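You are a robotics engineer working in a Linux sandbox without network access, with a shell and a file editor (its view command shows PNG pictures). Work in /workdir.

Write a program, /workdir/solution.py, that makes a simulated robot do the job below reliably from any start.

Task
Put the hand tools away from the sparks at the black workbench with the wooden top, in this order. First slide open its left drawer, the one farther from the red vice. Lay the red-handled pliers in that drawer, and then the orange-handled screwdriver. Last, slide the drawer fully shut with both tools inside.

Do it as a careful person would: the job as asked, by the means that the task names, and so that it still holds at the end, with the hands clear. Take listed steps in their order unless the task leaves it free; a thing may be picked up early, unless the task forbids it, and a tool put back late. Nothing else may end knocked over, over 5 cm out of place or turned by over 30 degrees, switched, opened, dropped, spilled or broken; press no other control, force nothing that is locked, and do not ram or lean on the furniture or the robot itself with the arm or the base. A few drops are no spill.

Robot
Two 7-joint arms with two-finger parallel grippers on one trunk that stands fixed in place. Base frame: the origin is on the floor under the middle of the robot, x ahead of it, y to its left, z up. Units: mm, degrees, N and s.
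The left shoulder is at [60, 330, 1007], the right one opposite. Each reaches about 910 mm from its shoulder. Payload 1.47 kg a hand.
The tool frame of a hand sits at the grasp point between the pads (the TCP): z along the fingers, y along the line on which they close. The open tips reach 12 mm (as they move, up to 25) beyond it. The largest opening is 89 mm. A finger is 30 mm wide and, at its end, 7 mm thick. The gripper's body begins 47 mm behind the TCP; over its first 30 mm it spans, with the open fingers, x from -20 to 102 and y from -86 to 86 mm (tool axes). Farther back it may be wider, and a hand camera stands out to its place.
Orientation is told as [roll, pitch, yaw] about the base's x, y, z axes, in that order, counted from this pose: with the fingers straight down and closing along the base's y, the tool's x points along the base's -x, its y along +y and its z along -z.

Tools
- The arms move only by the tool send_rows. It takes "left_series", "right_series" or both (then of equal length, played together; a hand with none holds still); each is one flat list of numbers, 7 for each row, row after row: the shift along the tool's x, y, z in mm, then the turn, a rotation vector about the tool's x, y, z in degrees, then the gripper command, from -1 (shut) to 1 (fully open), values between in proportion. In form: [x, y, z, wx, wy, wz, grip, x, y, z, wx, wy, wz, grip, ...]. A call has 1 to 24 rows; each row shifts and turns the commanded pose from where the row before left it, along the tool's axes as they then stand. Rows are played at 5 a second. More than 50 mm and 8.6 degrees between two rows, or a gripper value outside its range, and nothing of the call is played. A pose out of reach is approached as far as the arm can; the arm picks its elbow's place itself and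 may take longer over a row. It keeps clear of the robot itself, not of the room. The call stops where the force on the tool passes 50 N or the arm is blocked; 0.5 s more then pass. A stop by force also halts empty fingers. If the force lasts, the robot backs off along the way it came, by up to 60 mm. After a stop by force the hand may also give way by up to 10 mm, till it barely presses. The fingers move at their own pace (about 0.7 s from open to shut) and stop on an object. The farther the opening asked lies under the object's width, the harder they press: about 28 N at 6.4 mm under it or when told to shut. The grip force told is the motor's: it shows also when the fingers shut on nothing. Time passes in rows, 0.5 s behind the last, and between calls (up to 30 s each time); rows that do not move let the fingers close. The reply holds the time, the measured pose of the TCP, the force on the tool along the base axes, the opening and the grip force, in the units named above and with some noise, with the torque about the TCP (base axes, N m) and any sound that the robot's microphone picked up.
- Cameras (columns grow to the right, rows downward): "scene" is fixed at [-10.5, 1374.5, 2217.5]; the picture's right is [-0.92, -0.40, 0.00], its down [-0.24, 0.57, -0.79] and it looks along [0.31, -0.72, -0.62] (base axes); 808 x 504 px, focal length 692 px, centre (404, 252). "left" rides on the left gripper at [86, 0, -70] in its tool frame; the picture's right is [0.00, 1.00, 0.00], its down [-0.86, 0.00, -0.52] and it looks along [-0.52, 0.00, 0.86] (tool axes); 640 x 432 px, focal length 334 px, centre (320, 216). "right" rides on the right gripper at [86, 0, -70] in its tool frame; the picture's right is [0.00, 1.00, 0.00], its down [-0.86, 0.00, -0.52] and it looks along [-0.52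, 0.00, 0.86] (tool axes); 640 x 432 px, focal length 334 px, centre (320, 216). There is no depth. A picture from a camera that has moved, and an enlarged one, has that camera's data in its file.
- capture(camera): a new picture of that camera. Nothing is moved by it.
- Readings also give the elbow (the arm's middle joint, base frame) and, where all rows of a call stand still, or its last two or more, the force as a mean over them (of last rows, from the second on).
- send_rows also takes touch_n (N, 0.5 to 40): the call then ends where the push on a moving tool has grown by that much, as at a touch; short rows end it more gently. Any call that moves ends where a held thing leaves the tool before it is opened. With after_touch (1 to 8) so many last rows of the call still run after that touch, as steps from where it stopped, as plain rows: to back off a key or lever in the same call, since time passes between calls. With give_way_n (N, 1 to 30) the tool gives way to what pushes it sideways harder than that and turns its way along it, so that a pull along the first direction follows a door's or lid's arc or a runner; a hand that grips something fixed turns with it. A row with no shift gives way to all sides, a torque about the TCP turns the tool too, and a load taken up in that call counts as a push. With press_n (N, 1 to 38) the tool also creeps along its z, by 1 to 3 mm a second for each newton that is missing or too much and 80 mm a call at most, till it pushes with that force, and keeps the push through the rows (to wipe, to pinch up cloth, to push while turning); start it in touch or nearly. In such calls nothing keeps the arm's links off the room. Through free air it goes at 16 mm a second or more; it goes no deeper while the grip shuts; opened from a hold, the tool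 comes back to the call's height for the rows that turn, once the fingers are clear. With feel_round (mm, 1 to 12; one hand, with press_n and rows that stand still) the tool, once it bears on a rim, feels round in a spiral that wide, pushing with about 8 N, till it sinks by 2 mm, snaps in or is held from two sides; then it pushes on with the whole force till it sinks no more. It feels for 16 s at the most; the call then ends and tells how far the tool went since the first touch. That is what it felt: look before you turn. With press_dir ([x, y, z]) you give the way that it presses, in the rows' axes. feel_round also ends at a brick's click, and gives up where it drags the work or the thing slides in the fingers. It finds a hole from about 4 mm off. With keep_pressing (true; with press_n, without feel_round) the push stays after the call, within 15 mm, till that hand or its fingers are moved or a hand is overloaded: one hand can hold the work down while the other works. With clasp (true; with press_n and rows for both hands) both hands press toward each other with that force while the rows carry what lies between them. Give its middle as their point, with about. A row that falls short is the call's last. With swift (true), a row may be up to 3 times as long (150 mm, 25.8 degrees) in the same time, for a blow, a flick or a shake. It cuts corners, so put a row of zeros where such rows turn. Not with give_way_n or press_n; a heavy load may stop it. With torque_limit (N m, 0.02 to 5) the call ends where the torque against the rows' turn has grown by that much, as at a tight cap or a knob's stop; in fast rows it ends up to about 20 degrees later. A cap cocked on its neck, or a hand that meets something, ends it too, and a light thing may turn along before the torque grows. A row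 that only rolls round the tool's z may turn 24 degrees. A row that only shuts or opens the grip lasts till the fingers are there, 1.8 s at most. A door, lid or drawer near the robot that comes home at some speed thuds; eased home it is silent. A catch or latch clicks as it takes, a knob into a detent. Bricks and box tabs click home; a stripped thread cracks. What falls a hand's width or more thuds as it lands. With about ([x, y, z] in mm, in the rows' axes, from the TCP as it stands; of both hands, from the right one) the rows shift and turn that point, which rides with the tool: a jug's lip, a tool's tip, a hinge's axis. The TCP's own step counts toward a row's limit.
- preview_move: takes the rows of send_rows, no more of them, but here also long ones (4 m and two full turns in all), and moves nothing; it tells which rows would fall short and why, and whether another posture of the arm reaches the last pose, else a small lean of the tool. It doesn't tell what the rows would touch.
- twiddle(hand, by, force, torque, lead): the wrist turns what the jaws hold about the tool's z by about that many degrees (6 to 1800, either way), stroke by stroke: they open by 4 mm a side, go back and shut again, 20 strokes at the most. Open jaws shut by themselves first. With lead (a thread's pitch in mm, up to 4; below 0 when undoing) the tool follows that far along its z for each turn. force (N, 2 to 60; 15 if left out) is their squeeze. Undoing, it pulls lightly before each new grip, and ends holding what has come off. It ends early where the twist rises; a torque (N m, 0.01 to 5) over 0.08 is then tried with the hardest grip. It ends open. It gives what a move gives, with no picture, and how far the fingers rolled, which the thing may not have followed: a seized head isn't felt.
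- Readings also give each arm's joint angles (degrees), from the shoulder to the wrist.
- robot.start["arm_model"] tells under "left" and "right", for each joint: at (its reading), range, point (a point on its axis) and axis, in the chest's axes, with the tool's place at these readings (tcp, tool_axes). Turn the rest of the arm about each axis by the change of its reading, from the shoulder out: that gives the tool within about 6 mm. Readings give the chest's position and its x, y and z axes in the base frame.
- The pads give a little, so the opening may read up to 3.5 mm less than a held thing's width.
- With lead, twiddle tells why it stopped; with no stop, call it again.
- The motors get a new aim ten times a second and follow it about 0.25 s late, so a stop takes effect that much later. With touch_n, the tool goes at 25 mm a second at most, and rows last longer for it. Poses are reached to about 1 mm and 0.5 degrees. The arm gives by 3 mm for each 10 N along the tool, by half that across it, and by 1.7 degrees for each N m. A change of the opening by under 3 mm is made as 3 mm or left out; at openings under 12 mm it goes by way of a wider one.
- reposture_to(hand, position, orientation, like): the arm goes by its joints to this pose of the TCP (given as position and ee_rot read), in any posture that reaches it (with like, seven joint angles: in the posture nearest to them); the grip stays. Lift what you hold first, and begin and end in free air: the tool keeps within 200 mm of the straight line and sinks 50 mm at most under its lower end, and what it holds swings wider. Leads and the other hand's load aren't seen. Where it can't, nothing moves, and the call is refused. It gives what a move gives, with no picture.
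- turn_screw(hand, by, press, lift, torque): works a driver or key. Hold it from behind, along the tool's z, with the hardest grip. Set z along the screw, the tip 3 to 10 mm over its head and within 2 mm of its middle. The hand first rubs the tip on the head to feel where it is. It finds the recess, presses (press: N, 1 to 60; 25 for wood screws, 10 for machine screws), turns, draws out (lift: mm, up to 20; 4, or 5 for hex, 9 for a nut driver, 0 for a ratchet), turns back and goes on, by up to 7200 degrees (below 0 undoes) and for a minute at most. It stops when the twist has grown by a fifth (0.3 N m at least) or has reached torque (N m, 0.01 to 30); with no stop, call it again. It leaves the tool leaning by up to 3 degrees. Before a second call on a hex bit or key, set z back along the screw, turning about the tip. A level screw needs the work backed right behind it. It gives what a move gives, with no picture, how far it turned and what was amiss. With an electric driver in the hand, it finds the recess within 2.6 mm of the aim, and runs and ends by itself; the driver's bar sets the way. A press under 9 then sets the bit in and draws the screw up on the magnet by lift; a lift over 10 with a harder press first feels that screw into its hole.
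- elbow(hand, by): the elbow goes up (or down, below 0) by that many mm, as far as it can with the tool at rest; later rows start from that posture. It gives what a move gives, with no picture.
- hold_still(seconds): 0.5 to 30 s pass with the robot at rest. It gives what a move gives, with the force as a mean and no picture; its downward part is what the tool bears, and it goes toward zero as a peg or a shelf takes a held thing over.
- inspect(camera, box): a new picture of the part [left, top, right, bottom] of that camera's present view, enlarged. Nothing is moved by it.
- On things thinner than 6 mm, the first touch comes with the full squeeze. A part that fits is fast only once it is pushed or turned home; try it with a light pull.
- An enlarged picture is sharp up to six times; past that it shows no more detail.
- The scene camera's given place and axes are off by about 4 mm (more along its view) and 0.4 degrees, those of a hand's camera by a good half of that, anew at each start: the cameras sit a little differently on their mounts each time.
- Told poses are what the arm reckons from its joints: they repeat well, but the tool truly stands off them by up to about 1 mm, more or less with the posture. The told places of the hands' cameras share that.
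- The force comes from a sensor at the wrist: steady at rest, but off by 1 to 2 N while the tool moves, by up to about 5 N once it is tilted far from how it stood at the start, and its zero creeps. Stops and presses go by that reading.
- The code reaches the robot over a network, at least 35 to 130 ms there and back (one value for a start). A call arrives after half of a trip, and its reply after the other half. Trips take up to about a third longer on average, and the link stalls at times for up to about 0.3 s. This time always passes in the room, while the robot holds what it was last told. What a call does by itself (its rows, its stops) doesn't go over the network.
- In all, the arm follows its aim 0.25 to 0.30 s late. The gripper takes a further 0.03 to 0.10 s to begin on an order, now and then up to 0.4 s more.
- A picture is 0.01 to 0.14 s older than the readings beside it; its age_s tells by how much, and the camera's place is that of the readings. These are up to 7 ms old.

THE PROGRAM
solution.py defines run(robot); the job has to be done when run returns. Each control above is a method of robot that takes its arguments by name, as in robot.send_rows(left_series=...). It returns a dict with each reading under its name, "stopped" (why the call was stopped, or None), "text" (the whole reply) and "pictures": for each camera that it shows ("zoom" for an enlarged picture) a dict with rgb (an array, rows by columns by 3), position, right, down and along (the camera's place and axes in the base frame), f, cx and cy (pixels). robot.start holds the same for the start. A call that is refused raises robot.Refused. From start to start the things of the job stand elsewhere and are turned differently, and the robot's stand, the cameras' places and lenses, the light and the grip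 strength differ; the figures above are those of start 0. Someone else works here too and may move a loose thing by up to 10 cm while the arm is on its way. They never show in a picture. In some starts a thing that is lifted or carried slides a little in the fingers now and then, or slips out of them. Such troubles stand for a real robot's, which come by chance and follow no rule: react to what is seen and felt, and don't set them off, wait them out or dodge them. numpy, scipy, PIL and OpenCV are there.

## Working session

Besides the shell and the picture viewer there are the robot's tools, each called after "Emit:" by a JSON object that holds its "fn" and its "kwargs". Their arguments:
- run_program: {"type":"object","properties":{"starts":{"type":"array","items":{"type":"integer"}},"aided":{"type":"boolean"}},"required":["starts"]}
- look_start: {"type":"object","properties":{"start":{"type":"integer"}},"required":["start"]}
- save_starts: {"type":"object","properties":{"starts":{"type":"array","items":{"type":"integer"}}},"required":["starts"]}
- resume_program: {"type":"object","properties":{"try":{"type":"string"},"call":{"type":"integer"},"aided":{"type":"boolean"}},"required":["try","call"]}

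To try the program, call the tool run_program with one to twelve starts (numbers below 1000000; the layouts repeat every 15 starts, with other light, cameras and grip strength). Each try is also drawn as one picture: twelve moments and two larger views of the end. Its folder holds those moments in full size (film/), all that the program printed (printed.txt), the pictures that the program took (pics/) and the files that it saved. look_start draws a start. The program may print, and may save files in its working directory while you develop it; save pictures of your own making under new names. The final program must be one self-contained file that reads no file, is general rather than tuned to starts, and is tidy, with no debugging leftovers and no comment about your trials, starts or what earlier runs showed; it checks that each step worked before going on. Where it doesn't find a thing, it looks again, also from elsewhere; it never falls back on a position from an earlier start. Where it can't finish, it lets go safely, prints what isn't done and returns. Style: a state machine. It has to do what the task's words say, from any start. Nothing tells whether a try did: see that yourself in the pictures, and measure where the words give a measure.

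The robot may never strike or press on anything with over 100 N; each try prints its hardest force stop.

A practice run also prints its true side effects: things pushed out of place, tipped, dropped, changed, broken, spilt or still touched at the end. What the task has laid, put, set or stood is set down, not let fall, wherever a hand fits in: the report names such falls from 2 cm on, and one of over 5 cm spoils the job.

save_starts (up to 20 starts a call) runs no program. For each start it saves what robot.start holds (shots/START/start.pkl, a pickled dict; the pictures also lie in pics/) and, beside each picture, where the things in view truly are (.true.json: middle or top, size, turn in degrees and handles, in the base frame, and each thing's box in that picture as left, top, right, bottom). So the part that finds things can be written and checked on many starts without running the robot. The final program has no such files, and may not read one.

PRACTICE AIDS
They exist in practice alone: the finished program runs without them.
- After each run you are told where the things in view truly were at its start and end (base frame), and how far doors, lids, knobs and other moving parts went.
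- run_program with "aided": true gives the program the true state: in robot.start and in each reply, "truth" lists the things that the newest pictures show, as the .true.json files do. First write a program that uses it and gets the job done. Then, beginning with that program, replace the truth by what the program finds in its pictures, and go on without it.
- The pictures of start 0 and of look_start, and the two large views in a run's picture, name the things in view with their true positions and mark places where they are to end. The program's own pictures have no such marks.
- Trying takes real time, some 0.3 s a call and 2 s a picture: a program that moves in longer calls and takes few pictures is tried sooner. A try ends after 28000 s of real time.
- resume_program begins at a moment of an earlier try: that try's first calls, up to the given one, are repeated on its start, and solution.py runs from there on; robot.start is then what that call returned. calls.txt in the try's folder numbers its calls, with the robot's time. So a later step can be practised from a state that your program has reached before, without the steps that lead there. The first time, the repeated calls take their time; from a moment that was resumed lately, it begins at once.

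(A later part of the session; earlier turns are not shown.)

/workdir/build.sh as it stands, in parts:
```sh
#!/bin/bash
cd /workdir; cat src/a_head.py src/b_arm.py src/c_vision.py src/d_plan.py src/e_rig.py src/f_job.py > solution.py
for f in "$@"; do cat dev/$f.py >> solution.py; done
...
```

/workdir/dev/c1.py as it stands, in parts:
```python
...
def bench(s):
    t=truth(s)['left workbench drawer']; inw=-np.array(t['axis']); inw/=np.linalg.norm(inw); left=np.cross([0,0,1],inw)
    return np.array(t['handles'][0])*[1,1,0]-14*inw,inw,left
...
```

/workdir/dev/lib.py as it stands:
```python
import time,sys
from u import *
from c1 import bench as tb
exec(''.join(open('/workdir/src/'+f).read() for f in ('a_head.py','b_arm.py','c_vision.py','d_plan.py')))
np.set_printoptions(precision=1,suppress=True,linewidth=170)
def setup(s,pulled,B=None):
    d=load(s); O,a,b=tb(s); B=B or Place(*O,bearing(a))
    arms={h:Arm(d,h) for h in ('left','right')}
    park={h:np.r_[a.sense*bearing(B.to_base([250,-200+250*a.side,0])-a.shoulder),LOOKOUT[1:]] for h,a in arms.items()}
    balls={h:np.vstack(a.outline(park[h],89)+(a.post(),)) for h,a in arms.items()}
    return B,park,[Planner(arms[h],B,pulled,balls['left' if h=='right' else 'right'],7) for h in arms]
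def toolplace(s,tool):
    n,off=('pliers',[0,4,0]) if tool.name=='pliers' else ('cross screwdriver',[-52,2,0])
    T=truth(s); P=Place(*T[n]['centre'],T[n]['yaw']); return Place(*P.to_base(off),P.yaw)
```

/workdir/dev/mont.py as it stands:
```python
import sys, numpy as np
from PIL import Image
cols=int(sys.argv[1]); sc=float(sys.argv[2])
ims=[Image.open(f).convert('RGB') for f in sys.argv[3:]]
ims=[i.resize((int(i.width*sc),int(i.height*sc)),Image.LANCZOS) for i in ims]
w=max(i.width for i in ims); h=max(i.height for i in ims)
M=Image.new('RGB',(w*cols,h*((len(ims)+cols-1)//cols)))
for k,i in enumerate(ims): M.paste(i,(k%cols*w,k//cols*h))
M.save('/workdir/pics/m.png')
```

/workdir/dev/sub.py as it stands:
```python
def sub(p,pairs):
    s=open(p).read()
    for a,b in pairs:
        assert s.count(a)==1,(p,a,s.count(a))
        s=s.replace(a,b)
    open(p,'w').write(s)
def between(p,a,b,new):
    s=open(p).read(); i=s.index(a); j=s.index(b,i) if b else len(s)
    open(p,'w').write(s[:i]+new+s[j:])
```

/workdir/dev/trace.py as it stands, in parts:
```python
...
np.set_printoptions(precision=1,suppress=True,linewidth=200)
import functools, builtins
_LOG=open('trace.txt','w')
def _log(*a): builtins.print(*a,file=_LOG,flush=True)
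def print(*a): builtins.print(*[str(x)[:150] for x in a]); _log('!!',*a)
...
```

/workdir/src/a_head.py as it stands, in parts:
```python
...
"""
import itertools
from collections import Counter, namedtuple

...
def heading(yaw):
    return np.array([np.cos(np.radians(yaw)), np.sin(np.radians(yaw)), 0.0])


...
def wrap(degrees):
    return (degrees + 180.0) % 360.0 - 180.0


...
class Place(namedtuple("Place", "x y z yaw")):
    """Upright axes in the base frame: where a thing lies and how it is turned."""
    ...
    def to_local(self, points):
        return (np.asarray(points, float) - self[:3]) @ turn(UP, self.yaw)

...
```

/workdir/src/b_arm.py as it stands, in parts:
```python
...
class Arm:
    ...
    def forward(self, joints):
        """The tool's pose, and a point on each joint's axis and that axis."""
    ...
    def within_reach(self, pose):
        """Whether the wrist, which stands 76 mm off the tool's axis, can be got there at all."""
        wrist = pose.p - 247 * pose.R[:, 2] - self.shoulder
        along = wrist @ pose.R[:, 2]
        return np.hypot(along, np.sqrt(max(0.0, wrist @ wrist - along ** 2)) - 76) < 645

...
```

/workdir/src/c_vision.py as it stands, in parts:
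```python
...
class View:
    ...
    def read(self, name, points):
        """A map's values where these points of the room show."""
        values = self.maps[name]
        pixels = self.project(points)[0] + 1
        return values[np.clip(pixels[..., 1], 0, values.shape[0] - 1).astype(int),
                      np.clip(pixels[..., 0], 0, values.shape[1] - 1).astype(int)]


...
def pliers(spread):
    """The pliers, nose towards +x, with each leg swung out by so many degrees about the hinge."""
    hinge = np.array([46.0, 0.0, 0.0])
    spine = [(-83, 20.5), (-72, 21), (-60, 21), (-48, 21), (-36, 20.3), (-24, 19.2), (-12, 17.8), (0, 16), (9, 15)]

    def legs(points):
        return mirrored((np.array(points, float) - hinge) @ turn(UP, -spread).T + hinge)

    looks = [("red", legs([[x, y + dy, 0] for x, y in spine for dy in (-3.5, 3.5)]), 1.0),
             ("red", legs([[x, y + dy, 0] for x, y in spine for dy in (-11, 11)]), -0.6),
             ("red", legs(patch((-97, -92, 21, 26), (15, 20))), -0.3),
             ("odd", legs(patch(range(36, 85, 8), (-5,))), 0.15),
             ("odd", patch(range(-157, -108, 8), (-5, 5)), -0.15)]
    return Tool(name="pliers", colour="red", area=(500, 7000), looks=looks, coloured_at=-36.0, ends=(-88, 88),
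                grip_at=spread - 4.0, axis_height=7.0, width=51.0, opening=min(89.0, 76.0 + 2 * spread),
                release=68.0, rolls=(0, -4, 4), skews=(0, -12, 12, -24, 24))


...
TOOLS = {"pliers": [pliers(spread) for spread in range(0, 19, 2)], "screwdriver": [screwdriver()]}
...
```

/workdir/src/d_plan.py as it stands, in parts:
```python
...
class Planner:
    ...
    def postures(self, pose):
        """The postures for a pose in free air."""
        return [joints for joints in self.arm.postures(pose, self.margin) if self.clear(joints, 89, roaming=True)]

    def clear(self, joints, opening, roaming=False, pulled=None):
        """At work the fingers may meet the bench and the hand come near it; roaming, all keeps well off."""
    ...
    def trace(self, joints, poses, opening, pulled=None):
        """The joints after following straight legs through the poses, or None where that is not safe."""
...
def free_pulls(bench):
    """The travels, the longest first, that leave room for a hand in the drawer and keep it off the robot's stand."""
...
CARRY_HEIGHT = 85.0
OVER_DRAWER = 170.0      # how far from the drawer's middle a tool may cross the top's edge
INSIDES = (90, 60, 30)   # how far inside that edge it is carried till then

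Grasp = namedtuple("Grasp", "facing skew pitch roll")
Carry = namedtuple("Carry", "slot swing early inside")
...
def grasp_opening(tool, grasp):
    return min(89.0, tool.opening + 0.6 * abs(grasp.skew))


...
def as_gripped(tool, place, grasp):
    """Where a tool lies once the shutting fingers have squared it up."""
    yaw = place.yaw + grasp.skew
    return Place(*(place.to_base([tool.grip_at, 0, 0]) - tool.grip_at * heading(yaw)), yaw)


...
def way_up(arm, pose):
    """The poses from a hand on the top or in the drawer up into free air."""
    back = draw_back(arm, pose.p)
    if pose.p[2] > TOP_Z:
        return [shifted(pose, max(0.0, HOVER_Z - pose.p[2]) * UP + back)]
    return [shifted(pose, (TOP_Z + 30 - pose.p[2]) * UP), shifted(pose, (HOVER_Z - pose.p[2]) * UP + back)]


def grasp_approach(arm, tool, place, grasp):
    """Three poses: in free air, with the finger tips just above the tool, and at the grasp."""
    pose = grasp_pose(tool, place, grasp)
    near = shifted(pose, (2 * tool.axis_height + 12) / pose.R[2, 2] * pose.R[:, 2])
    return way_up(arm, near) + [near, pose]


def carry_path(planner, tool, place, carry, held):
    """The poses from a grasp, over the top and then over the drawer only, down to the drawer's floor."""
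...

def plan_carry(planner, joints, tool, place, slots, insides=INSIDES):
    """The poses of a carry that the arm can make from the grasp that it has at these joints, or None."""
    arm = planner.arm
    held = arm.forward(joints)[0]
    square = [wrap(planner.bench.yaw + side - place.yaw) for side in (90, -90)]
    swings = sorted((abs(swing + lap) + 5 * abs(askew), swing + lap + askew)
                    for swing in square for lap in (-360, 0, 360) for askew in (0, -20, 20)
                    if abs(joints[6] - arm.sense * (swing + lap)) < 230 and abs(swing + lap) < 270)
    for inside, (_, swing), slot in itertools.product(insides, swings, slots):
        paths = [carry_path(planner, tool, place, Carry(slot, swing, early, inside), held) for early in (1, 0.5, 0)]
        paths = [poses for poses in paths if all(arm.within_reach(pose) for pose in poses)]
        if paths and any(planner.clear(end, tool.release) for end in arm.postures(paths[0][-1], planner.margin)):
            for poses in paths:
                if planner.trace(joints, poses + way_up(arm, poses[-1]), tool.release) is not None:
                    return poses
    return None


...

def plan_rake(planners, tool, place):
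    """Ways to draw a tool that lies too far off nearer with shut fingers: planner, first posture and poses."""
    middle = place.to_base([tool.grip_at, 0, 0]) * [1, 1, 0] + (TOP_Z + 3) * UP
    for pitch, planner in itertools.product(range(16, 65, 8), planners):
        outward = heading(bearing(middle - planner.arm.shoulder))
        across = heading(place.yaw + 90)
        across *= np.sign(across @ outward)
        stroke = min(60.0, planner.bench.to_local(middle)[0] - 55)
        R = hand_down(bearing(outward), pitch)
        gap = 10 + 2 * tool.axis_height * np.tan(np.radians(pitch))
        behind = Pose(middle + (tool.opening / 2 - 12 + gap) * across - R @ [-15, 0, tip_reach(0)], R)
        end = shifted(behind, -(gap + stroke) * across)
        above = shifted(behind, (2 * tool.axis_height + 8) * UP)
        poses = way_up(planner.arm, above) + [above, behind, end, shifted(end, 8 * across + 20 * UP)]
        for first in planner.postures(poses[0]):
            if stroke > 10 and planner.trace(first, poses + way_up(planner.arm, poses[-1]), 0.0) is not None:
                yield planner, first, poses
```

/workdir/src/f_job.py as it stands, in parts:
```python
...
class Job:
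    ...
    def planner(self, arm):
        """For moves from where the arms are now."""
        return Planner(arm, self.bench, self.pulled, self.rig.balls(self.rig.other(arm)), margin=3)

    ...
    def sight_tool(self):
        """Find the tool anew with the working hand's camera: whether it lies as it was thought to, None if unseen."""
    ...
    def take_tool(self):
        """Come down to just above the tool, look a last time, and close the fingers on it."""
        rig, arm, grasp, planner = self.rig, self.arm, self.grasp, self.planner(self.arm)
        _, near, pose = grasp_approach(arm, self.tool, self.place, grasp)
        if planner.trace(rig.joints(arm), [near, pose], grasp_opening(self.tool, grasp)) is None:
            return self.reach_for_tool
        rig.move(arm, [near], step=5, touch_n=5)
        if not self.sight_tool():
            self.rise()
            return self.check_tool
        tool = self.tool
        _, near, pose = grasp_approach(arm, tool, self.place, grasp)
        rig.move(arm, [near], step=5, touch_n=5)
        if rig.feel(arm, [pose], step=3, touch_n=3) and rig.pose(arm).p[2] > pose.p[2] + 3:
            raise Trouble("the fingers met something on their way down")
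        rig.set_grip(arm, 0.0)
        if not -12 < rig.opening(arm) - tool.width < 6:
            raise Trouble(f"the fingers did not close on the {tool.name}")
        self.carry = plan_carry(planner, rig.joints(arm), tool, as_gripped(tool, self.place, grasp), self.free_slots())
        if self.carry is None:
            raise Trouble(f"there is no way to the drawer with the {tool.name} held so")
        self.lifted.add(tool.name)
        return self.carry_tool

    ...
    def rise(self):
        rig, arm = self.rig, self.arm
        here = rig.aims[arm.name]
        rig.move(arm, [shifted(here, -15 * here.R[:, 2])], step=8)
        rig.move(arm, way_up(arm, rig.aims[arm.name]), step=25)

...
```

```bash
cd /workdir && python3 - <<'E'
import sys; sys.path.insert(0,'dev')
from sub import *
between('src/d_plan.py','def plan_carry','def plan_rake','''def plan_carry(planner, joints, tool, place, slots, manners=MANNERS):
    """The poses of a carry that the arm can make from the grasp that it has at these joints, or None."""
    arm = planner.arm
    held = arm.forward(joints)[0]
    square = [wrap(planner.bench.yaw + side - place.yaw) for side in (90, -90)]
    swings = sorted((abs(swing + lap) + 5 * abs(askew), swing + lap + askew)
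                    for swing in square for lap in (-360, 0, 360) for askew in (0, -20, 20)
                    if abs(joints[6] - arm.sense * (swing + lap)) < 230)
    for (inside, most), (effort, swing), slot in itertools.product(manners, swings, slots):
        if effort > most:
            continue
        paths = [carry_path(planner, tool, place, Carry(slot, swing, early, inside), held) for early in (1, 0.5, 0)]
        paths = [poses for poses in paths if all(arm.within_reach(pose) for pose in poses)]
        if paths and any(planner.clear(end, tool.release) for end in arm.postures(paths[0][-1], planner.margin)):
            for poses in paths:
                if planner.trace(joints, poses + way_up(arm, poses[-1]), tool.release) is not None:
                    return poses
    return None


def plan_pick(planners, tool, place, slots):
    """Ways to take a tool to the drawer, square grasps and plain carries first: planner, first posture and grasp."""
    def awkwardness(way):
        skew, pitch, roll, manner = way
        return abs(skew) + pitch + 2.5 * abs(roll) + 25 * MANNERS.index(manner)

    @functools.cache
    def approaches(planner, grasp):
        poses = grasp_approach(planner.arm, tool, place, grasp)
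        firsts = planner.postures(poses[0]) if all(planner.arm.within_reach(pose) for pose in poses) else []
        return [(first, planner.trace(first, poses, grasp_opening(tool, grasp))) for first in firsts]

    ways = sorted(itertools.product(tool.skews, range(0, 49, 8), tool.rolls, MANNERS), key=awkwardness)
    for (*style, manner), planner, facing in itertools.product(ways, planners, (0, 180)):
        grasp = Grasp(facing, *style)
        gripped = as_gripped(tool, place, grasp)
        for first, joints in approaches(planner, grasp):
            if joints is not None and plan_carry(planner, joints, tool, gripped, slots, [manner]):
                yield planner, first, grasp


''')
sub('src/d_plan.py',[("OVER_DRAWER = 170.0      # how far from the drawer's middle a tool may cross the top's edge\nINSIDES = (90, 60, 30)   # how far inside that edge it is carried till then\n",
"# A tool crosses the top's edge only this near to the drawer's middle.\nOVER_DRAWER = 170.0\n# Manners of carrying it, the best first: how far it keeps inside that edge till then, and how far it may be turned.\nMANNERS = ((90, 130), (90, 330), (60, 330), (30, 330))\n")])
sub('src/a_head.py',[("import itertools\n","import functools\nimport itertools\n")])
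E
cd dev; time OMP_NUM_THREADS=1 OPENBLAS_NUM_THREADS=1 python3 p3.py | cut -d'|' -f2-; cd ..; ./build.sh trace
```

```text
 p r(0, 0, 24, 0) sw34 e0 in90 | p r(0, 0, 24, 0) sw34 e0 in90 2.4s | s l(180, 0, 32, 0) sw-59 e0.5 in90 | s l(180, 0, 32, 0) sw-59 e0.5 in90 0.3s
 p r(0, 0, 32, 0) sw-9 e1 in90 | p r(0, 0, 32, 0) sw-9 e1 in90 4.7s | s l(0, 0, 0, 0) sw-74 e1 in90 | s l(0, 0, 0, 0) sw-74 e1 in90 0.2s
 p r(0, 0, 0, 0) sw-53 e1 in90 | p r(0, 0, 0, 0) sw-53 e1 in90 0.3s | s r(180, 0, 16, 0) sw80 e1 in90 | s r(180, 0, 16, 0) sw80 e1 in90 0.2s
 p r(180, 0, 0, -4) sw-12 e1 in90 | p r(180, 0, 0, -4) sw-12 e1 in90 0.3s | s r(180, 0, 16, 0) sw-22 e1 in90 | s r(180, 0, 16, 0) sw-22 e1 in90 0.3s
 p r(0, 0, 0, 0) sw-82 e1 in90 | p r(0, 0, 0, 0) sw-82 e1 in90 0.2s | s l(180, 0, 24, 0) sw-59 e1 in90 | s l(180, 0, 24, 0) sw-59 e1 in90 0.2s
 p l(180, 0, 32, 0) sw-33 e0 in90 | p l(180, 0, 32, 0) sw-33 e0 in90 3.2s | s l(180, 0, 40, 0) sw39 e0.5 in90 | s l(180, 0, 40, 0) sw39 e0.5 in90 0.3s
 p r(0, 0, 0, 0) sw61 e1 in90 | p r(0, 0, 0, 0) sw61 e1 in90 0.3s | s r(180, 0, 8, 0) sw-6 e1 in90 | s r(180, 0, 8, 0) sw-6 e1 in90 0.3s
 p r(180, 0, 40, -4) sw45 e1 in90 | p r(180, 0, 48, 0) sw45 e1 in90 0.5s | s l(180, 0, 8, 0) sw-76 e1 in90 | s l(180, 0, 8, 0) sw-76 e1 in90 0.2s
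 p r(0, 0, 0, 0) sw-89 e1 in90 | p r(0, 0, 0, 0) sw-89 e1 in90 0.3s | s r(0, 0, 0, 0) sw-72 e1 in90 | s r(0, 0, 0, 0) sw-72 e1 in90 0.2s
 p r(0, 0, 16, 0) sw57 e0.5 in90 | p r(0, 0, 16, 0) sw57 e0.5 in90 0.9s | s r(0, 0, 16, -8) sw-10 e1 in90 | s r(0, 0, 24, 0) sw-10 e1 in90 1.2s
 p r(0, 0, 8, -4) sw-35 e1 in90 | p r(0, 0, 16, -4) sw-35 e1 in90 2.4s | s l(0, 0, 8, 0) sw-78 e1 in90 | s l(0, 0, 8, 0) sw-78 e1 in90 0.3s
 p r(180, 0, 32, 0) sw-27 e1 in90 | p r(180, 24, 24, 0) sw129 e1 in90 0.6s | s r(0, 0, 8, 0) sw26 e1 in90 | s r(0, 0, 8, 0) sw26 e1 in90 0.2s
 p l(0, 0, 8, 0) sw-22 e1 in90 | p l(0, 0, 8, 0) sw-22 e1 in90 0.2s | s l(0, 0, 0, -8) sw2 e1 in90 | s l(0, 0, 0, -8) sw2 e1 in90 0.3s
 p r(0, 0, 8, -4) sw-33 e1 in90 | p r(0, 0, 16, -4) sw-33 e1 in90 2.2s | s r(180, 0, 16, 0) sw-59 e0 in90 | s l(180, 0, 24, 0) sw-59 e1 in90 0.6s
 p r(0, 0, 24, 0) sw42 e0.5 in90 | p r(0, 0, 24, 0) sw42 e0.5 in90 0.6s | s r(180, 0, 24, 0) sw29 e0 in90 | s r(180, 0, 32, 0) sw9 e1 in90 0.4s
1328 solution.py
real	0m32.311s
user	0m51.093s
sys	0m0.255s
```

Emit:
{"fn": "run_program", "kwargs": {"starts": [1096,1051,1005,1010,24,1102,1008,1095,1085,1072,1027,1117]}}

```text
start 1096: the program ran to its end; ended at 217 s after 106 calls; force stops 0; side effects: none; picture: runs/016_start1096/film.png
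truly, at the start (base frame, mm): left workbench drawer middle [845.0, 179.0, 778.0], slid to 0.0 (shut 0.0, open 415.0); pliers middle [676.0, -339.0, 908.0], turned 79.0 degrees; cross screwdriver middle [719.0, 30.0, 915.0], turned -16.0 degrees
truly, at the end (base frame, mm): left workbench drawer middle [845.0, 179.0, 778.0], slid to 0.0 (shut 0.0, open 415.0); pliers middle [834.0, 59.0, 755.0], turned 91.0 degrees; cross screwdriver middle [828.0, 298.0, 762.0], turned -90.0 degrees
truly, parts that move: left workbench drawer slides from 0 (shut) to 415 (open) mm: 0 at the start, 0 to 297.8 on the way, 0 at the end; right workbench drawer slides from 0 (shut) to 415 (open) mm: 0 at the start, 0 to 0 on the way, 0 at the end; vice jaw slides from 0 (shut) to 80 (open) mm: 0 at the start, 0 to 0 on the way, 0 at the end; vice screw bar turns from 0 (shut) to 200 (open) degrees: 0 at the start, 0 to 0 on the way, 0 at the end
Both tools are in the left drawer, and it is shut.

start 1051: the program ran to its end; ended at 224 s after 103 calls; force stops 0; side effects: none; picture: runs/016_start1051/film.png
truly, at the start (base frame, mm): left workbench drawer middle [845.0, 179.0, 778.0], slid to 0.0 (shut 0.0, open 415.0); pliers middle [676.0, -339.0, 908.0], turned 79.0 degrees; cross screwdriver middle [719.0, 30.0, 915.0], turned -16.0 degrees
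truly, at the end (base frame, mm): left workbench drawer middle [845.0, 179.0, 778.0], slid to -0.0 (shut 0.0, open 415.0); pliers middle [837.0, 53.0, 755.0], turned 67.0 degrees; cross screwdriver middle [834.0, 297.0, 762.0], turned -90.0 degrees
truly, parts that move: left workbench drawer slides from 0 (shut) to 415 (open) mm: 0 at the start, 0 to 295.1 on the way, -0 at the end; right workbench drawer slides from 0 (shut) to 415 (open) mm: 0 at the start, 0 to 0 on the way, 0 at the end; vice jaw slides from 0 (shut) to 80 (open) mm: 0 at the start, 0 to 0 on the way, 0 at the end; vice screw bar turns from 0 (shut) to 200 (open) degrees: 0 at the start, 0 to 0 on the way, 0 at the end
Both tools are in the left drawer, and it is shut.

start 1005: the program ran to its end; ended at 223 s after 111 calls; force stops 0; side effects: none; picture: runs/016_start1005/film.png
truly, at the start (base frame, mm): left workbench drawer middle [845.0, 129.0, 778.0], slid to 0.0 (shut 0.0, open 415.0); pliers middle [718.0, -360.0, 908.0], turned 56.0 degrees; cross screwdriver middle [737.0, -2.0, 915.0], turned 149.0 degrees
truly, at the end (base frame, mm): left workbench drawer middle [845.0, 129.0, 778.0], slid to 0.0 (shut 0.0, open 415.0); pliers middle [834.0, 6.0, 755.0], turned 92.0 degrees; cross screwdriver middle [826.0, 254.0, 762.0], turned 91.0 degrees
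truly, parts that move: left workbench drawer slides from 0 (shut) to 415 (open) mm: 0 at the start, 0 to 299.8 on the way, 0 at the end; right workbench drawer slides from 0 (shut) to 415 (open) mm: 0 at the start, 0 to 0 on the way, 0 at the end; vice jaw slides from 0 (shut) to 80 (open) mm: 0 at the start, 0 to 0 on the way, 0 at the end; vice screw bar turns from 0 (shut) to 200 (open) degrees: 0 at the start, 0 to 0 on the way, 0 at the end
Both tools are in the left drawer, and it is shut.

start 1010: the program ran to its end; ended at 310 s after 177 calls; force stops 0; side effects: none; picture: runs/016_start1010/film.png
truly, at the start (base frame, mm): left workbench drawer middle [845.0, 129.0, 778.0], slid to 0.0 (shut 0.0, open 415.0); pliers middle [702.0, -102.0, 908.0], turned 123.0 degrees; cross screwdriver middle [813.0, 319.0, 915.0], turned -129.0 degrees
truly, at the end (base frame, mm): left workbench drawer middle [845.0, 129.0, 778.0], slid to 0.0 (shut 0.0, open 415.0); pliers middle [837.0, -2.0, 755.0], turned 89.0 degrees; cross screwdriver middle [829.0, 250.0, 762.0], turned -90.0 degrees
truly, parts that move: left workbench drawer slides from 0 (shut) to 415 (open) mm: 0 at the start, 0 to 300 on the way, 0 at the end
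carry_tool: the pliers slipped from the fingers
carry_tool: the screwdriver slipped from the fingers
Both tools are in the left drawer, and it is shut.

start 24: the program ran to its end; ended at 231 s after 119 calls; force stops 0; side effects: none; picture: runs/016_start24/film.png
truly, at the start (base frame, mm): left workbench drawer middle [845.0, 79.0, 778.0], slid to 0.0 (shut 0.0, open 415.0); pliers middle [714.0, -400.0, 908.0], turned 33.0 degrees; cross screwdriver middle [732.0, -88.0, 915.0], turned 80.0 degrees
truly, at the end (base frame, mm): left workbench drawer middle [845.0, 79.0, 778.0], slid to 0.0 (shut 0.0, open 415.0)
truly, parts that move: left workbench drawer slides from 0 (shut) to 415 (open) mm: 0 at the start, 0 to 300.8 on the way, 0 at the end; right workbench drawer slides from 0 (shut) to 415 (open) mm: 0 at the start, 0 to 0 on the way, 0 at the end; vice jaw slides from 0 (shut) to 80 (open) mm: 0 at the start, 0 to 0 on the way, 0 at the end; vice screw bar turns from 0 (shut) to 200 (open) degrees: 0 at the start, 0 to 0 on the way, 0 at the end
carry_tool: the pliers slipped from the fingers
carry_tool: the screwdriver slipped from the fingers
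Both tools are in the left drawer, and it is shut.

start 1102: the program ran to its end; ended at 233 s after 113 calls; force stops 0; side effects: none; picture: runs/016_start1102/film.png
truly, at the start (base frame, mm): left workbench drawer middle [645.0, 129.0, 778.0], slid to 0.0 (shut 0.0, open 415.0); pliers middle [873.0, -133.0, 908.0], turned -135.0 degrees; cross screwdriver middle [628.0, 21.0, 915.0], turned 166.0 degrees
truly, at the end (base frame, mm): left workbench drawer middle [645.0, 129.0, 778.0], slid to -0.0 (shut 0.0, open 415.0); pliers middle [615.0, 254.0, 755.0], turned -87.0 degrees; cross screwdriver middle [620.0, 2.0, 762.0], turned 91.0 degrees
truly, parts that move: left workbench drawer slides from 0 (shut) to 415 (open) mm: 0 at the start, 0 to 287.9 on the way, -0 at the end
Both tools are in the left drawer, and it is shut.

start 1008: the program ran to its end; ended at 267 s after 133 calls; force stops 0; side effects: none; picture: runs/016_start1008/film.png
truly, at the start (base frame, mm): left workbench drawer middle [689.0, -436.0, 778.0], slid to 0.0 (shut 0.0, open 415.0); pliers middle [671.0, -671.0, 908.0], turned -123.0 degrees; cross screwdriver middle [714.0, -196.0, 915.0], turned -113.0 degrees; tape measure middle [509.0, -693.0, 933.0], turned -45.0 degrees
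truly, at the end (base frame, mm): left workbench drawer middle [689.0, -436.0, 778.0], slid to -0.0 (shut 0.0, open 415.0); pliers middle [574.0, -498.0, 755.0], turned -135.0 degrees; cross screwdriver middle [747.0, -333.0, 762.0], turned -136.0 degrees
truly, parts that move: left workbench drawer slides from 0 (shut) to 415 (open) mm: 0 at the start, 0 to 268.6 on the way, -0 at the end
take_tool: the fingers did not close on the pliers
Both tools are in the left drawer, and it is shut.

start 1095: the program ran to its end; ended at 203 s after 102 calls; force stops 0; side effects: none; picture: runs/016_start1095/film.png
truly, at the start (base frame, mm): left workbench drawer middle [845.0, 129.0, 778.0], slid to 0.0 (shut 0.0, open 415.0); pliers middle [718.0, -360.0, 908.0], turned 56.0 degrees; cross screwdriver middle [737.0, -2.0, 915.0], turned 149.0 degrees
truly, at the end (base frame, mm): left workbench drawer middle [845.0, 129.0, 778.0], slid to -0.0 (shut 0.0, open 415.0); pliers middle [834.0, 2.0, 755.0], turned 90.0 degrees; cross screwdriver middle [807.0, 257.0, 763.0], turned 86.0 degrees
truly, parts that move: left workbench drawer slides from 0 (shut) to 415 (open) mm: 0 at the start, 0 to 300.4 on the way, -0 at the end; right workbench drawer slides from 0 (shut) to 415 (open) mm: 0 at the start, 0 to 0 on the way, 0 at the end; vice jaw slides from 0 (shut) to 80 (open) mm: 0 at the start, 0 to 0 on the way, 0 at the end; vice screw bar turns from 0 (shut) to 200 (open) degrees: 0 at the start, 0 to 0 on the way, 0 at the end
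lay_tool: the screwdriver slipped from the fingers
Both tools are in the left drawer, and it is shut.

start 1085: the program ran to its end; ended at 210 s after 103 calls; force stops 0; side effects: none; picture: runs/016_start1085/film.png
truly, at the start (base frame, mm): left workbench drawer middle [845.0, 129.0, 778.0], slid to 0.0 (shut 0.0, open 415.0); pliers middle [702.0, -102.0, 908.0], turned 123.0 degrees; cross screwdriver middle [813.0, 319.0, 915.0], turned -129.0 degrees
truly, at the end (base frame, mm): left workbench drawer middle [845.0, 129.0, 778.0], slid to 0.0 (shut 0.0, open 415.0); pliers middle [836.0, 0.0, 755.0], turned 89.0 degrees; cross screwdriver middle [825.0, 251.0, 762.0], turned -91.0 degrees
truly, parts that move: left workbench drawer slides from 0 (shut) to 415 (open) mm: 0 at the start, 0 to 299.2 on the way, 0 at the end
Both tools are in the left drawer, and it is shut.

start 1072: the program ran to its end; ended at 229 s after 110 calls; force stops 0; side effects: none; picture: runs/016_start1072/film.png
truly, at the start (base frame, mm): left workbench drawer middle [645.0, 129.0, 778.0], slid to 0.0 (shut 0.0, open 415.0); pliers middle [873.0, -133.0, 908.0], turned -135.0 degrees; cross screwdriver middle [628.0, 21.0, 915.0], turned 166.0 degrees
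truly, at the end (base frame, mm): left workbench drawer middle [645.0, 129.0, 778.0], slid to 0.0 (shut 0.0, open 415.0); pliers middle [621.0, 258.0, 755.0], turned -90.0 degrees; cross screwdriver middle [626.0, 4.0, 762.0], turned 90.0 degrees
truly, parts that move: left workbench drawer slides from 0 (shut) to 415 (open) mm: 0 at the start, 0 to 289 on the way, 0 at the end
lay_tool: the pliers slipped from the fingers
Both tools are in the left drawer, and it is shut.

start 1027: the program ran to its end; ended at 286 s after 157 calls; force stops 0; side effects: none; picture: runs/016_start1027/film.png
truly, at the start (base frame, mm): left workbench drawer middle [645.0, 129.0, 778.0], slid to 0.0 (shut 0.0, open 415.0); pliers middle [873.0, -133.0, 908.0], turned -135.0 degrees; cross screwdriver middle [628.0, 21.0, 915.0], turned 166.0 degrees
truly, at the end (base frame, mm): left workbench drawer middle [645.0, 129.0, 778.0], slid to -0.0 (shut 0.0, open 415.0); cross screwdriver middle [617.0, 11.0, 758.0], turned 93.0 degrees
truly, parts that move: left workbench drawer slides from 0 (shut) to 415 (open) mm: 0 at the start, 0 to 286.1 on the way, -0 at the end
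carry_tool: the screwdriver slipped from the fingers
Both tools are in the left drawer, and it is shut.

start 1117: the program ran to its end; ended at 240 s after 113 calls; force stops 0; side effects: none; picture: runs/016_start1117/film.png
truly, at the start (base frame, mm): left workbench drawer middle [645.0, 129.0, 778.0], slid to 0.0 (shut 0.0, open 415.0); pliers middle [873.0, -133.0, 908.0], turned -135.0 degrees; cross screwdriver middle [628.0, 21.0, 915.0], turned 166.0 degrees
truly, at the end (base frame, mm): left workbench drawer middle [645.0, 129.0, 778.0], slid to -0.0 (shut 0.0, open 415.0); pliers middle [621.0, 251.0, 755.0], turned -88.0 degrees; cross screwdriver middle [628.0, -1.0, 762.0], turned 89.0 degrees
truly, parts that move: left workbench drawer slides from 0 (shut) to 415 (open) mm: 0 at the start, 0 to 289.4 on the way, -0 at the end
Both tools are in the left drawer, and it is shut.
```

```bash
cd /workdir && cat > dev/review.py <<'E'
"""review.py RUNPREFIX : per-run digest and a montage of the last look into the drawer"""
import sys,glob,re,os,numpy as np
from PIL import Image,ImageDraw
runs=sorted(glob.glob(f'/workdir/runs/{sys.argv[1]}*'),key=lambda r:int(r.split('start')[-1]))
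tiles=[]
for run in runs:
    L=open(run+'/trace.txt').read().split('\n'); pics=[f for f in sorted(glob.glob(run+'/pics/*.png')) if not os.path.basename(f).startswith('000')]
    st=None; view=0; last=None; sc={}; moves=[]; prev=None; widths=[]; fmax=0; ends=[]; bs=[]
    for l in L:
        if l.startswith('== '): st=l.split()[1]
        m=re.match(r'   view (\d+)',l)
        if m: view=int(m.group(1))
        m=re.match(r'   find_bench ([\d.]+)',l)
        if m: bs.append(m.group(1))
        m=re.match(r'   find_tool (\w+) z(\d+) ([\d.]+) \[(.*)\] g=(.*)',l)
        if m:
            p=np.array(m.group(4).split(),float)
            if m.group(2)=='747': last=view; sc.setdefault('in',[]).append(float(m.group(3)))
            elif st in('check_tool','take_tool'):
                sc.setdefault('near',[]).append(float(m.group(3)))
                if prev and prev[0]==m.group(1):
                    d=np.linalg.norm(p[:2]-prev[1][:2]); a=(p[3]-prev[1][3]+180)%360-180
                    if d>20 or abs(a)>10: moves.append(f"{m.group(1)[0]}{d:.0f}/{a:.0f}")
                prev=(m.group(1),p)
        if l.startswith('== carry_tool'): prev=None
        if st in('check_tool','take_tool') and re.match(r'   find_tool \w+ z900 -',l): moves.append('lost')
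        m=re.search(r'F=\[(.*?)\] w=([\d.]+) g=([\d.]+)',l)
        if m:
            fmax=max(fmax,np.linalg.norm(np.array(m.group(1).split(),float)))
            if st=='take_tool' and float(m.group(3))>10: widths.append(m.group(2))
    print(run.split('/')[-1][4:],'bench',bs[-1] if bs else '','near',min(sc.get('near',[0])),'in',min(sc.get('in',[0])),'moved',*moves,'w',*widths,f'F{fmax:.0f}','rake'*any('rake' in l for l in L),'back'*any('put_back' in l for l in L))
    if last:
        t=Image.open(pics[last-1]).convert('RGB').resize((384,259)); ImageDraw.Draw(t).text((4,4),run.split('/')[-1],fill=(0,255,255)); tiles.append(t)
M=Image.new('RGB',(384*4,259*((len(tiles)+3)//4)))
for k,t in enumerate(tiles): M.paste(t,(k%4*384,k//4*259))
M.save('/workdir/pics/m.png')
E
python3 dev/review.py 016; grep -v "^   post" runs/016_start1008/trace.txt | sed -n '/== look_for_tool/,/== carry/p' | cut -c1-190 | head -60
```

```text
start24 bench 0.91 near 0.8 in 0.83 moved w 52.4 52.8 33.6 F6  
start1005 bench 0.91 near 1.01 in 1.15 moved lost s59/-3 w 51.1 34.1 F6  
start1008 bench 0.97 near 0.95 in 1.15 moved p68/-37 w 0.0 49.6 34.3 F10  
start1010 bench 0.96 near 1.06 in 0.95 moved w 48.9 48.9 33.5 33.5 F6  
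start1027 bench 0.90 near 0.93 in 1.15 moved w 49.6 33.5 33.5 F9  
start1051 bench 0.96 near 0.79 in 1.15 moved w 50.8 33.1 F9  
start1072 bench 0.83 near 0.98 in 0.92 moved w 49.2 33.5 F8  
start1085 bench 0.93 near 1.13 in 1.03 moved w 48.7 34.1 F7  
start1095 bench 0.95 near 1.04 in 1.15 moved w 50.8 34.0 F5  
start1096 bench 0.84 near 0.92 in 1.15 moved w 52.0 33.2 F7  
start1102 bench 0.97 near 0.96 in 1.0 moved w 49.1 33.5 F7  
start1117 bench 0.78 near 0.98 in 1.09 moved w 49.1 33.7 F8  
== look_for_tool t=60.2 pulled=268.6 arm=right
   view 9 scene
   find_tool pliers z900 1.13 [ 690.8 -687.8  907.  -122. ] g=-4.0
   view 10 right
   find_tool pliers z900 1.15 [ 678.2 -672.4  907.  -122. ] g=-4.0
   view 11 left
   find_tool pliers z900 1.09 [ 686.3 -693.2  907.  -122. ] g=-4.0
== reach_for_tool t=66.9 pulled=268.6 arm=right
   rows r n=1  p=[ 626.1 -644.2 1024.7] err=[-0.6  0.4 -0.1] F=[ 0.1 -0.2  0.1] w=75.5 g=0.2 q=[-33  33   2  63   7  80 -91]  
== check_tool t=77.3 pulled=268.6 arm=right
   view 12 right
   find_tool pliers z900 1.09 [ 673.3 -676.3  907.  -125. ] g=-4.0
== take_tool t=77.3 pulled=268.6 arm=right Grasp(facing=180, skew=0, pitch=8, roll=-4)
   rows r n=18 5 p=[ 670.6 -675.2  953.2] err=[ 0.4 -0.   0.3] F=[ 0.  -0.2 -0.2] w=75.5 g=0.1 q=[-33  50   1  47   7  79 -88]  
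   view 13 right
   find_tool pliers z900 1.14 [ 677.8 -608.5  907.  -162. ] g=8.0
   rows r n=2  p=[ 668.9 -676.1  967.9] err=[0.8 0.2 0.1] F=[ 0.  -0.4 -0.2] w=75.5 g=0.0 q=[-33  50   1  44   7  82 -88]  
   rows r n=4  p=[ 620.7 -648.8 1025.4] err=[0.4 0.3 0.4] F=[ 0.  -0.2  0.2] w=75.5 g=0.1 q=[-33  32   1  64   7  79 -89]  
== check_tool t=87.1 pulled=268.6 arm=right
   view 14 right
   find_tool pliers z900 1.13 [ 678.9 -608.6  907.  -162. ] g=8.0
== take_tool t=87.1 pulled=268.6 arm=right Grasp(facing=180, skew=0, pitch=8, roll=-4)
   rows r n=19 5 p=[ 666.3 -609.7  954.2] err=[ 0.6 -0.2  1.3] F=[ 0.1 -0.5  0.4] w=75.5 g=0.1 q=[-22  34  -5  74   6  64 -47]  
   view 15 right
   find_tool pliers z900 1.11 [ 674.3 -606.6  907.  -162. ] g=8.0
   rows r n=2 5 p=[ 661.3 -607.4  953.5] err=[0.2 0.1 0.6] F=[ 0.  -0.2  0.5] w=75.5 g=0.1 q=[-22  33  -5  76   6  63 -47]  
   rows r n=9 3 p=[ 666.  -607.9  928. ] err=[0.9 0.2 1.1] F=[-0.3 -0.3  0.3] w=75.5 g=0.1 q=[-22  35  -5  78   6  60 -47]  
   rows r n=1  p=[ 667.  -605.5  938.8] err=[0. 0. 0.] F=[-0.2 -0.1 -0.1] w=0.0 g=23.0 q=[-22  34  -5  78   6  60 -47] stopped in row 1 (right hand): the held thing left the tool; the comma 
!! take_tool: the fingers did not close on the pliers
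== recover t=100.9 pulled=268.6 arm=right
   rows r n=1  p=[ 668.  -605.6  938.2] err=[ 1.  -0.1 -0.6] F=[-0.1  0.1  0.1] w=68.0 g=0.2 q=[-22  34  -5  77   6  60 -47]  
   rows r n=2  p=[ 665.8 -605.   953.1] err=[ 1.2  0.1 -0.5] F=[-0.1 -0.1  0.1] w=68.0 g=0.0 q=[-22  33  -5  76   6  62 -47]  
   rows r n=4  p=[ 616.2 -582.9 1024.6] err=[ 0.9 -0.2 -0.4] F=[-0.1 -0.1  0.5] w=68.0 g=0.0 q=[-21  19  -5  85   5  67 -46]  
== check_open t=105.0 pulled=268.6 arm=right
   rows r n=1  p=[ 460.2 -208.2 1088.8] err=[-0.3  0.6 -0.4] F=[ 0.4  0.7 -0.8] w=88.7 g=0.1 q=[   9   -5    0  102   12   92 -126]  
   view 16 right
   find_handle [-248.6   -3.   799.5]
== look_for_tool t=108.6 pulled=268.6 arm=right
   view 17 scene
   find_tool pliers z900 0.94 [ 699.9 -632.6  907.  -164. ] g=-4.0
   view 18 right
   find_tool pliers z900 1.00 [ 684.1 -617.8  907.  -166. ] g=-4.0
   view 19 left
   find_tool pliers z900 1.07 [ 691.2 -634.9  907.  -167. ] g=-4.0
== reach_for_tool t=113.9 pulled=268.6 arm=right
   rows r n=1  p=[ 636.1 -612.1 1025.1] err=[-0.2 -0.1  0.1] F=[-0.1 -0.3  0.2] w=76.2 g=0.0 q=[-30  24   0  80  12  65 -46]  
== check_tool t=121.6 pulled=268.6 arm=right
   view 20 right
   find_tool pliers z900 1.13 [ 681.2 -618.5  907.  -167. ] g=-4.0
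== take_tool t=121.6 pulled=268.6 arm=right Grasp(facing=180, skew=0, pitch=16, roll=0)
   rows r n=17 5 p=[ 676.1 -620.2  952. ] err=[ 0.3 -0.4 -0.1] F=[ 0.3 -0.3  0.2] w=76.2 g=0.1 q=[-29  34   1  76  12  58 -46]  
   view 21 right
   find_tool pliers z900 1.11 [ 681.1 -618.7  907.  -166. ] g=-4.0
   rows r n=1 5 p=[ 675.9 -620.6  952.1] err=[ 0.3 -0.6 -0. ] F=[ 0.2 -0.7  0.4] w=76.2 g=0.1 q=[-29  34   1  76  12  59 -48]  
   rows r n=10 3 p=[ 683.3 -618.5  926.2] err=[ 0.5 -0.3  0.1] F=[ 0.3  0.  -0.1] w=76.2 g=0.1 q=[-29  36   1  77  12  56 -48]  
   rows r n=1  p=[ 683.  -619.5  927.2] err=[ 0.2 -1.3  1.1] F=[-0.2 -3.2  2. ] w=49.6 g=27.7 q=[-29  36   1  77  12  56 -48]  
== carry_tool t=134.5 pulled=268.6 arm=right
== look_for_tool t=164.2 pulled=268.6 arm=right
   view 23 scene
   find_tool screwdriver z900 1.02 [ 741.5 -154.   915.5 -113. ] g=2.0
```

View /workdir/pics/m.png

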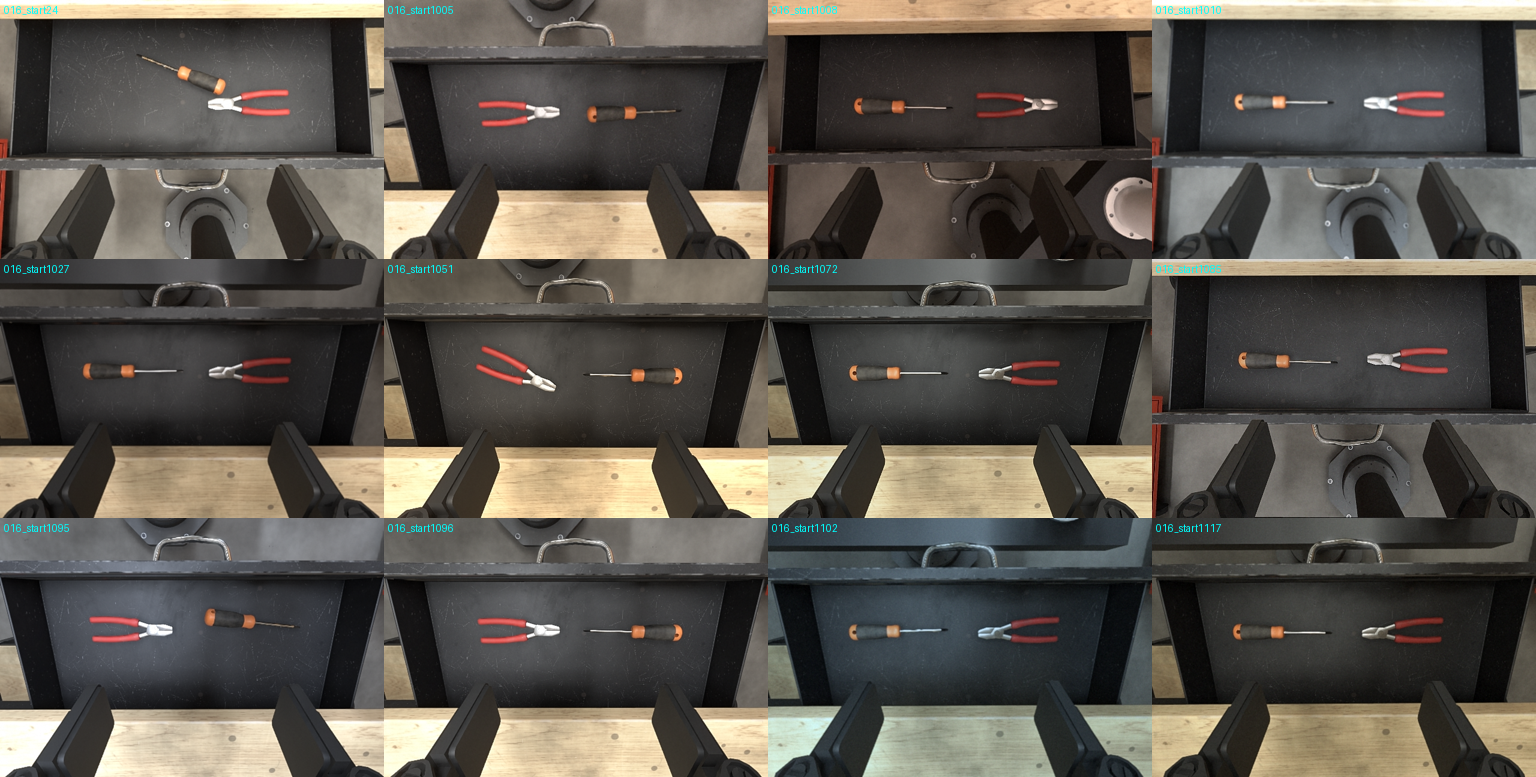

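```bash
cd /workdir && grep -n "w=0.0" runs/016_start1008/trace.txt | cut -c100-600; f=$(ls runs/016_start1008/pics/*.png | grep -v 000_ | sed -n '13p;15p;18p;21p'); python3 dev/mont.py 4 0.7 $f;  grep -v "^   post" runs/016_start1005/trace.txt | sed -n '/find_tool screwdriver/,/== carry/p' | cut -c1-170 | head -30
```

```text
4  -5  78   6  60 -47] stopped in row 1 (right hand): the held thing left the tool; the comma 
   find_tool screwdriver z900 1.01 [777.9 -37.2 915.5 152. ] g=2.0
   view 16 right
   find_tool screwdriver z900 0.80 [779.5 -30.3 915.5 151. ] g=2.0
   view 17 left
   find_tool screwdriver z900 -
== reach_for_tool t=116.3 pulled=299.7 arm=right
   rows l n=1  p=[ 702.7    1.8 1025.1] err=[ 0.2 -0.1  0.1] F=[0.4 0.1 0.2] w=60.1 g=0.2 q=[27 27  0 84  1 37 -1]  
== check_tool t=123.6 pulled=299.7 arm=left
   view 18 left
   find_tool screwdriver z900 1.01 [782.7 -25.7 915.5 150. ] g=2.0
== take_tool t=123.6 pulled=299.7 arm=left Grasp(facing=180, skew=0, pitch=32, roll=0)
   rows l n=16 5 p=[757.2 -10.8 972.3] err=[ 0.4 -0.1  0.1] F=[0.2 0.4 0.3] w=60.1 g=0.0 q=[24 42  2 70  2 37 -6]  
   view 19 left
   find_tool screwdriver z900 -
   rows l n=2  p=[750.7  -6.6 984.2] err=[ 0.8  0.2 -0.8] F=[ 0.5  0.2 -0.4] w=60.1 g=0.0 q=[24 39  2 72  2 38 -6]  
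   rows l n=3  p=[ 700.2   17.4 1024.9] err=[-0.3  0.  -0.1] F=[0.3 0.9 0. ] w=60.1 g=0.0 q=[24 25  2 87  2 36 -6]  
== check_tool t=130.7 pulled=299.7 arm=left
   view 20 left
   find_tool screwdriver z900 1.03 [786.2  32.7 915.5 147. ] g=2.0
== reach_for_tool t=130.7 pulled=299.7 arm=left
   rows l n=1  p=[ 716.6   64.8 1025.3] err=[-0.2 -0.4  0.3] F=[ 0.4  0.4 -0.1] w=60.1 g=0.0 q=[ 18  29   3  76   4  51 -14]  
== check_tool t=133.5 pulled=299.7 arm=left
   view 21 left
   find_tool screwdriver z900 1.04 [786.3  32.8 915.5 148. ] g=2.0
== take_tool t=133.5 pulled=299.7 arm=left Grasp(facing=180, skew=0, pitch=24, roll=0)
   rows l n=16 5 p=[767.4  44.1 971.6] err=[-0.4 -0.3 -0.4] F=[ 0.4  0.9 -0.1] w=60.1 g=0.2 q=[ 19  45   3  60   3  52 -13]  
   view 22 left
   find_tool screwdriver z900 1.13 [786.6  33.4 915.5 147. ] g=2.0
   rows l n=1 5 p=[767.7  44.9 971.7] err=[-0.6 -0.5 -0.3] F=[0.3 0.9 0. ] w=60.1 g=0.0 q=[ 19  45   3  59   3  52 -14]  
   rows l n=16 3 p=[784.   35.  929.1] err=[-0.3  0.1  0.1] F=[ 0.5  0.8 -0.1] w=60.1 g=0.1 q=[ 20  52   3  54   3  50 -13]  
```

View /workdir/pics/m.png

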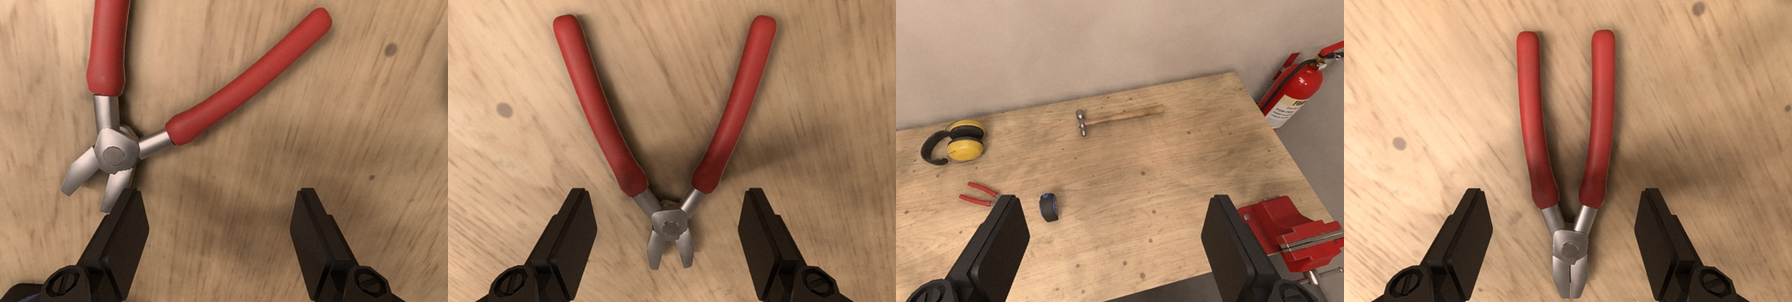

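```bash
cd /workdir && python3 - <<'E'
import sys; sys.path.insert(0,'dev')
from sub import *
sub('src/c_vision.py',[("rolls=(0, -4, 4)","rolls=(0,)")])
sub('src/f_job.py',[('''        if not self.sight_tool():
            self.rise()
            return self.check_tool
''','''        unmoved = self.sight_tool()
        if not unmoved:
            self.rise()
            return self.check_tool if unmoved is None else self.reach_for_tool
''')])
E
cd dev; cat > p4.py <<'E'
from lib import *
from multiprocessing import Pool
def one(s):
    rng=np.random.default_rng(s); B,park,pl=setup(s,0); end=min(free_pulls(B)[0],300)
    B,park,pl=setup(s,end); line=f"{s:2d}"
    for name in TOOLS:
        tool=TOOLS[name][0]; P0=toolplace(s,tool); res=[]; tm=0
        for k in range(10):
            a=rng.uniform(0,360); P=Place(*(P0.p+rng.uniform(55,100)*heading(a)),P0.yaw+rng.uniform(-40,40))
            if B.to_local(P.p)[0]<25: continue
            t=time.process_time(); pls=sorted(pl,key=lambda p:np.linalg.norm(p.arm.shoulder-P.p))
            slots=[-125,125] if name=='pliers' else [125 if B.to_local(toolplace(s,TOOLS['pliers'][0]).p)[1]<0 else -125]
            r=next(plan_pick(pls,tool,P,slots),None)
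            if r: res.append(f"{r[2].pitch}"+(f"s{r[2].skew}" if r[2].skew else '')+(f"r{r[2].roll}" if r[2].roll else ''))
            else: res.append(('RAKE' if next(plan_rake(pls,tool,P),None) else 'NONE')+f"({P.x:.0f},{P.y:.0f},{P.yaw:.0f})")
            tm=max(tm,time.process_time()-t)
        line+=f" | {name[0]} {' '.join(res)} {tm:.0f}s"
    return line
if __name__=='__main__':
    with Pool(2) as p: print('\n'.join(p.map(one,range(15),1)))
E
time OMP_NUM_THREADS=1 OPENBLAS_NUM_THREADS=1 python3 p4.py
```

```text
 0 | p 40s-24 16 32 24 16 24 24s-12 1s | s 0r-16 40 16 16 24 40 48 32 16 48s16 1s
 1 | p 32 32s-12 32s-12 40s-12 32s-12 3s | s 32 16 16 8 16 0 24 1s
 2 | p 0 0 0 0 0 0 0 0 0 0 0s | s 16 40 8 0 32 8 24 0 0 32 0s
 3 | p 24s12 0 0 32s-12 0 40s24 16 40s-12 RAKE(738,-724,-125) 24s12 0s | s 16r-8 0 8 24 24 0s
 4 | p 0 0 0 0 0 0 0 0s | s 16 16 8 24 32 32 48 48r8 40 8 0s
 5 | p 16s24 16 40s-24 40 8 24s-12 1s | s 40 16 32 0r-16 48s-16 8 48r-16 48s-32r-16 16 40s-16 0s
 6 | p 0 0 0 0 16 8 8 0 8 8 0s | s 0 24r-8 8s-16r-16 0 16s-16r-16 24 16 8 0r16 24 1s
 7 | p 32 NONE(886,-68,-105) NONE(968,-133,-111) 24 48s-12 24 16 NONE(920,-66,-171) NONE(952,-118,-138) NONE(948,-177,-134) 0s | s 0 8 0 8 0 0 0 0 0 0 0s
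 8 | p 0 0 0 0 0 0 0 0 0 0 0s | s 0 0 0 0 0s
 9 | p 16 16s-12 16 32s-12 16 16 16s-24 24 1s | s 16 24 8r-8 0r-16 16 0r-16 16r-8 16 2s
10 | p 8 16 8s24 8 8 16 8 2s | s 8 0 8 0 0 0 0 16 16 8 0s
11 | p 40s12 32 32 8 16s24 40 32 32s12 16s12 RAKE(839,-494,87) 0s | s 0 16 0 8 0 0 24 0 16 8 0s
12 | p 0 24 8 24 24 0 32 24 40s-12 0s | s 24 8r8 48s-16 0 32 16 0 8 32s16 0r-8 0s
13 | p 8 8 8 8 8 16 16s-12 16 1s | s 16 0r-8 0r-8 40 0r-8 0r-8 0r-8 0r-16 8 0r-8 1s
14 | p 32s-24 40s-12 24 16 16 24 40 40 16 24 1s | s 24s-32r-16 40 32s-16 40 40s-16 32 48 40 48s-32 40 2s
real	0m41.710s
user	1m6.228s
sys	0m0.293s
```

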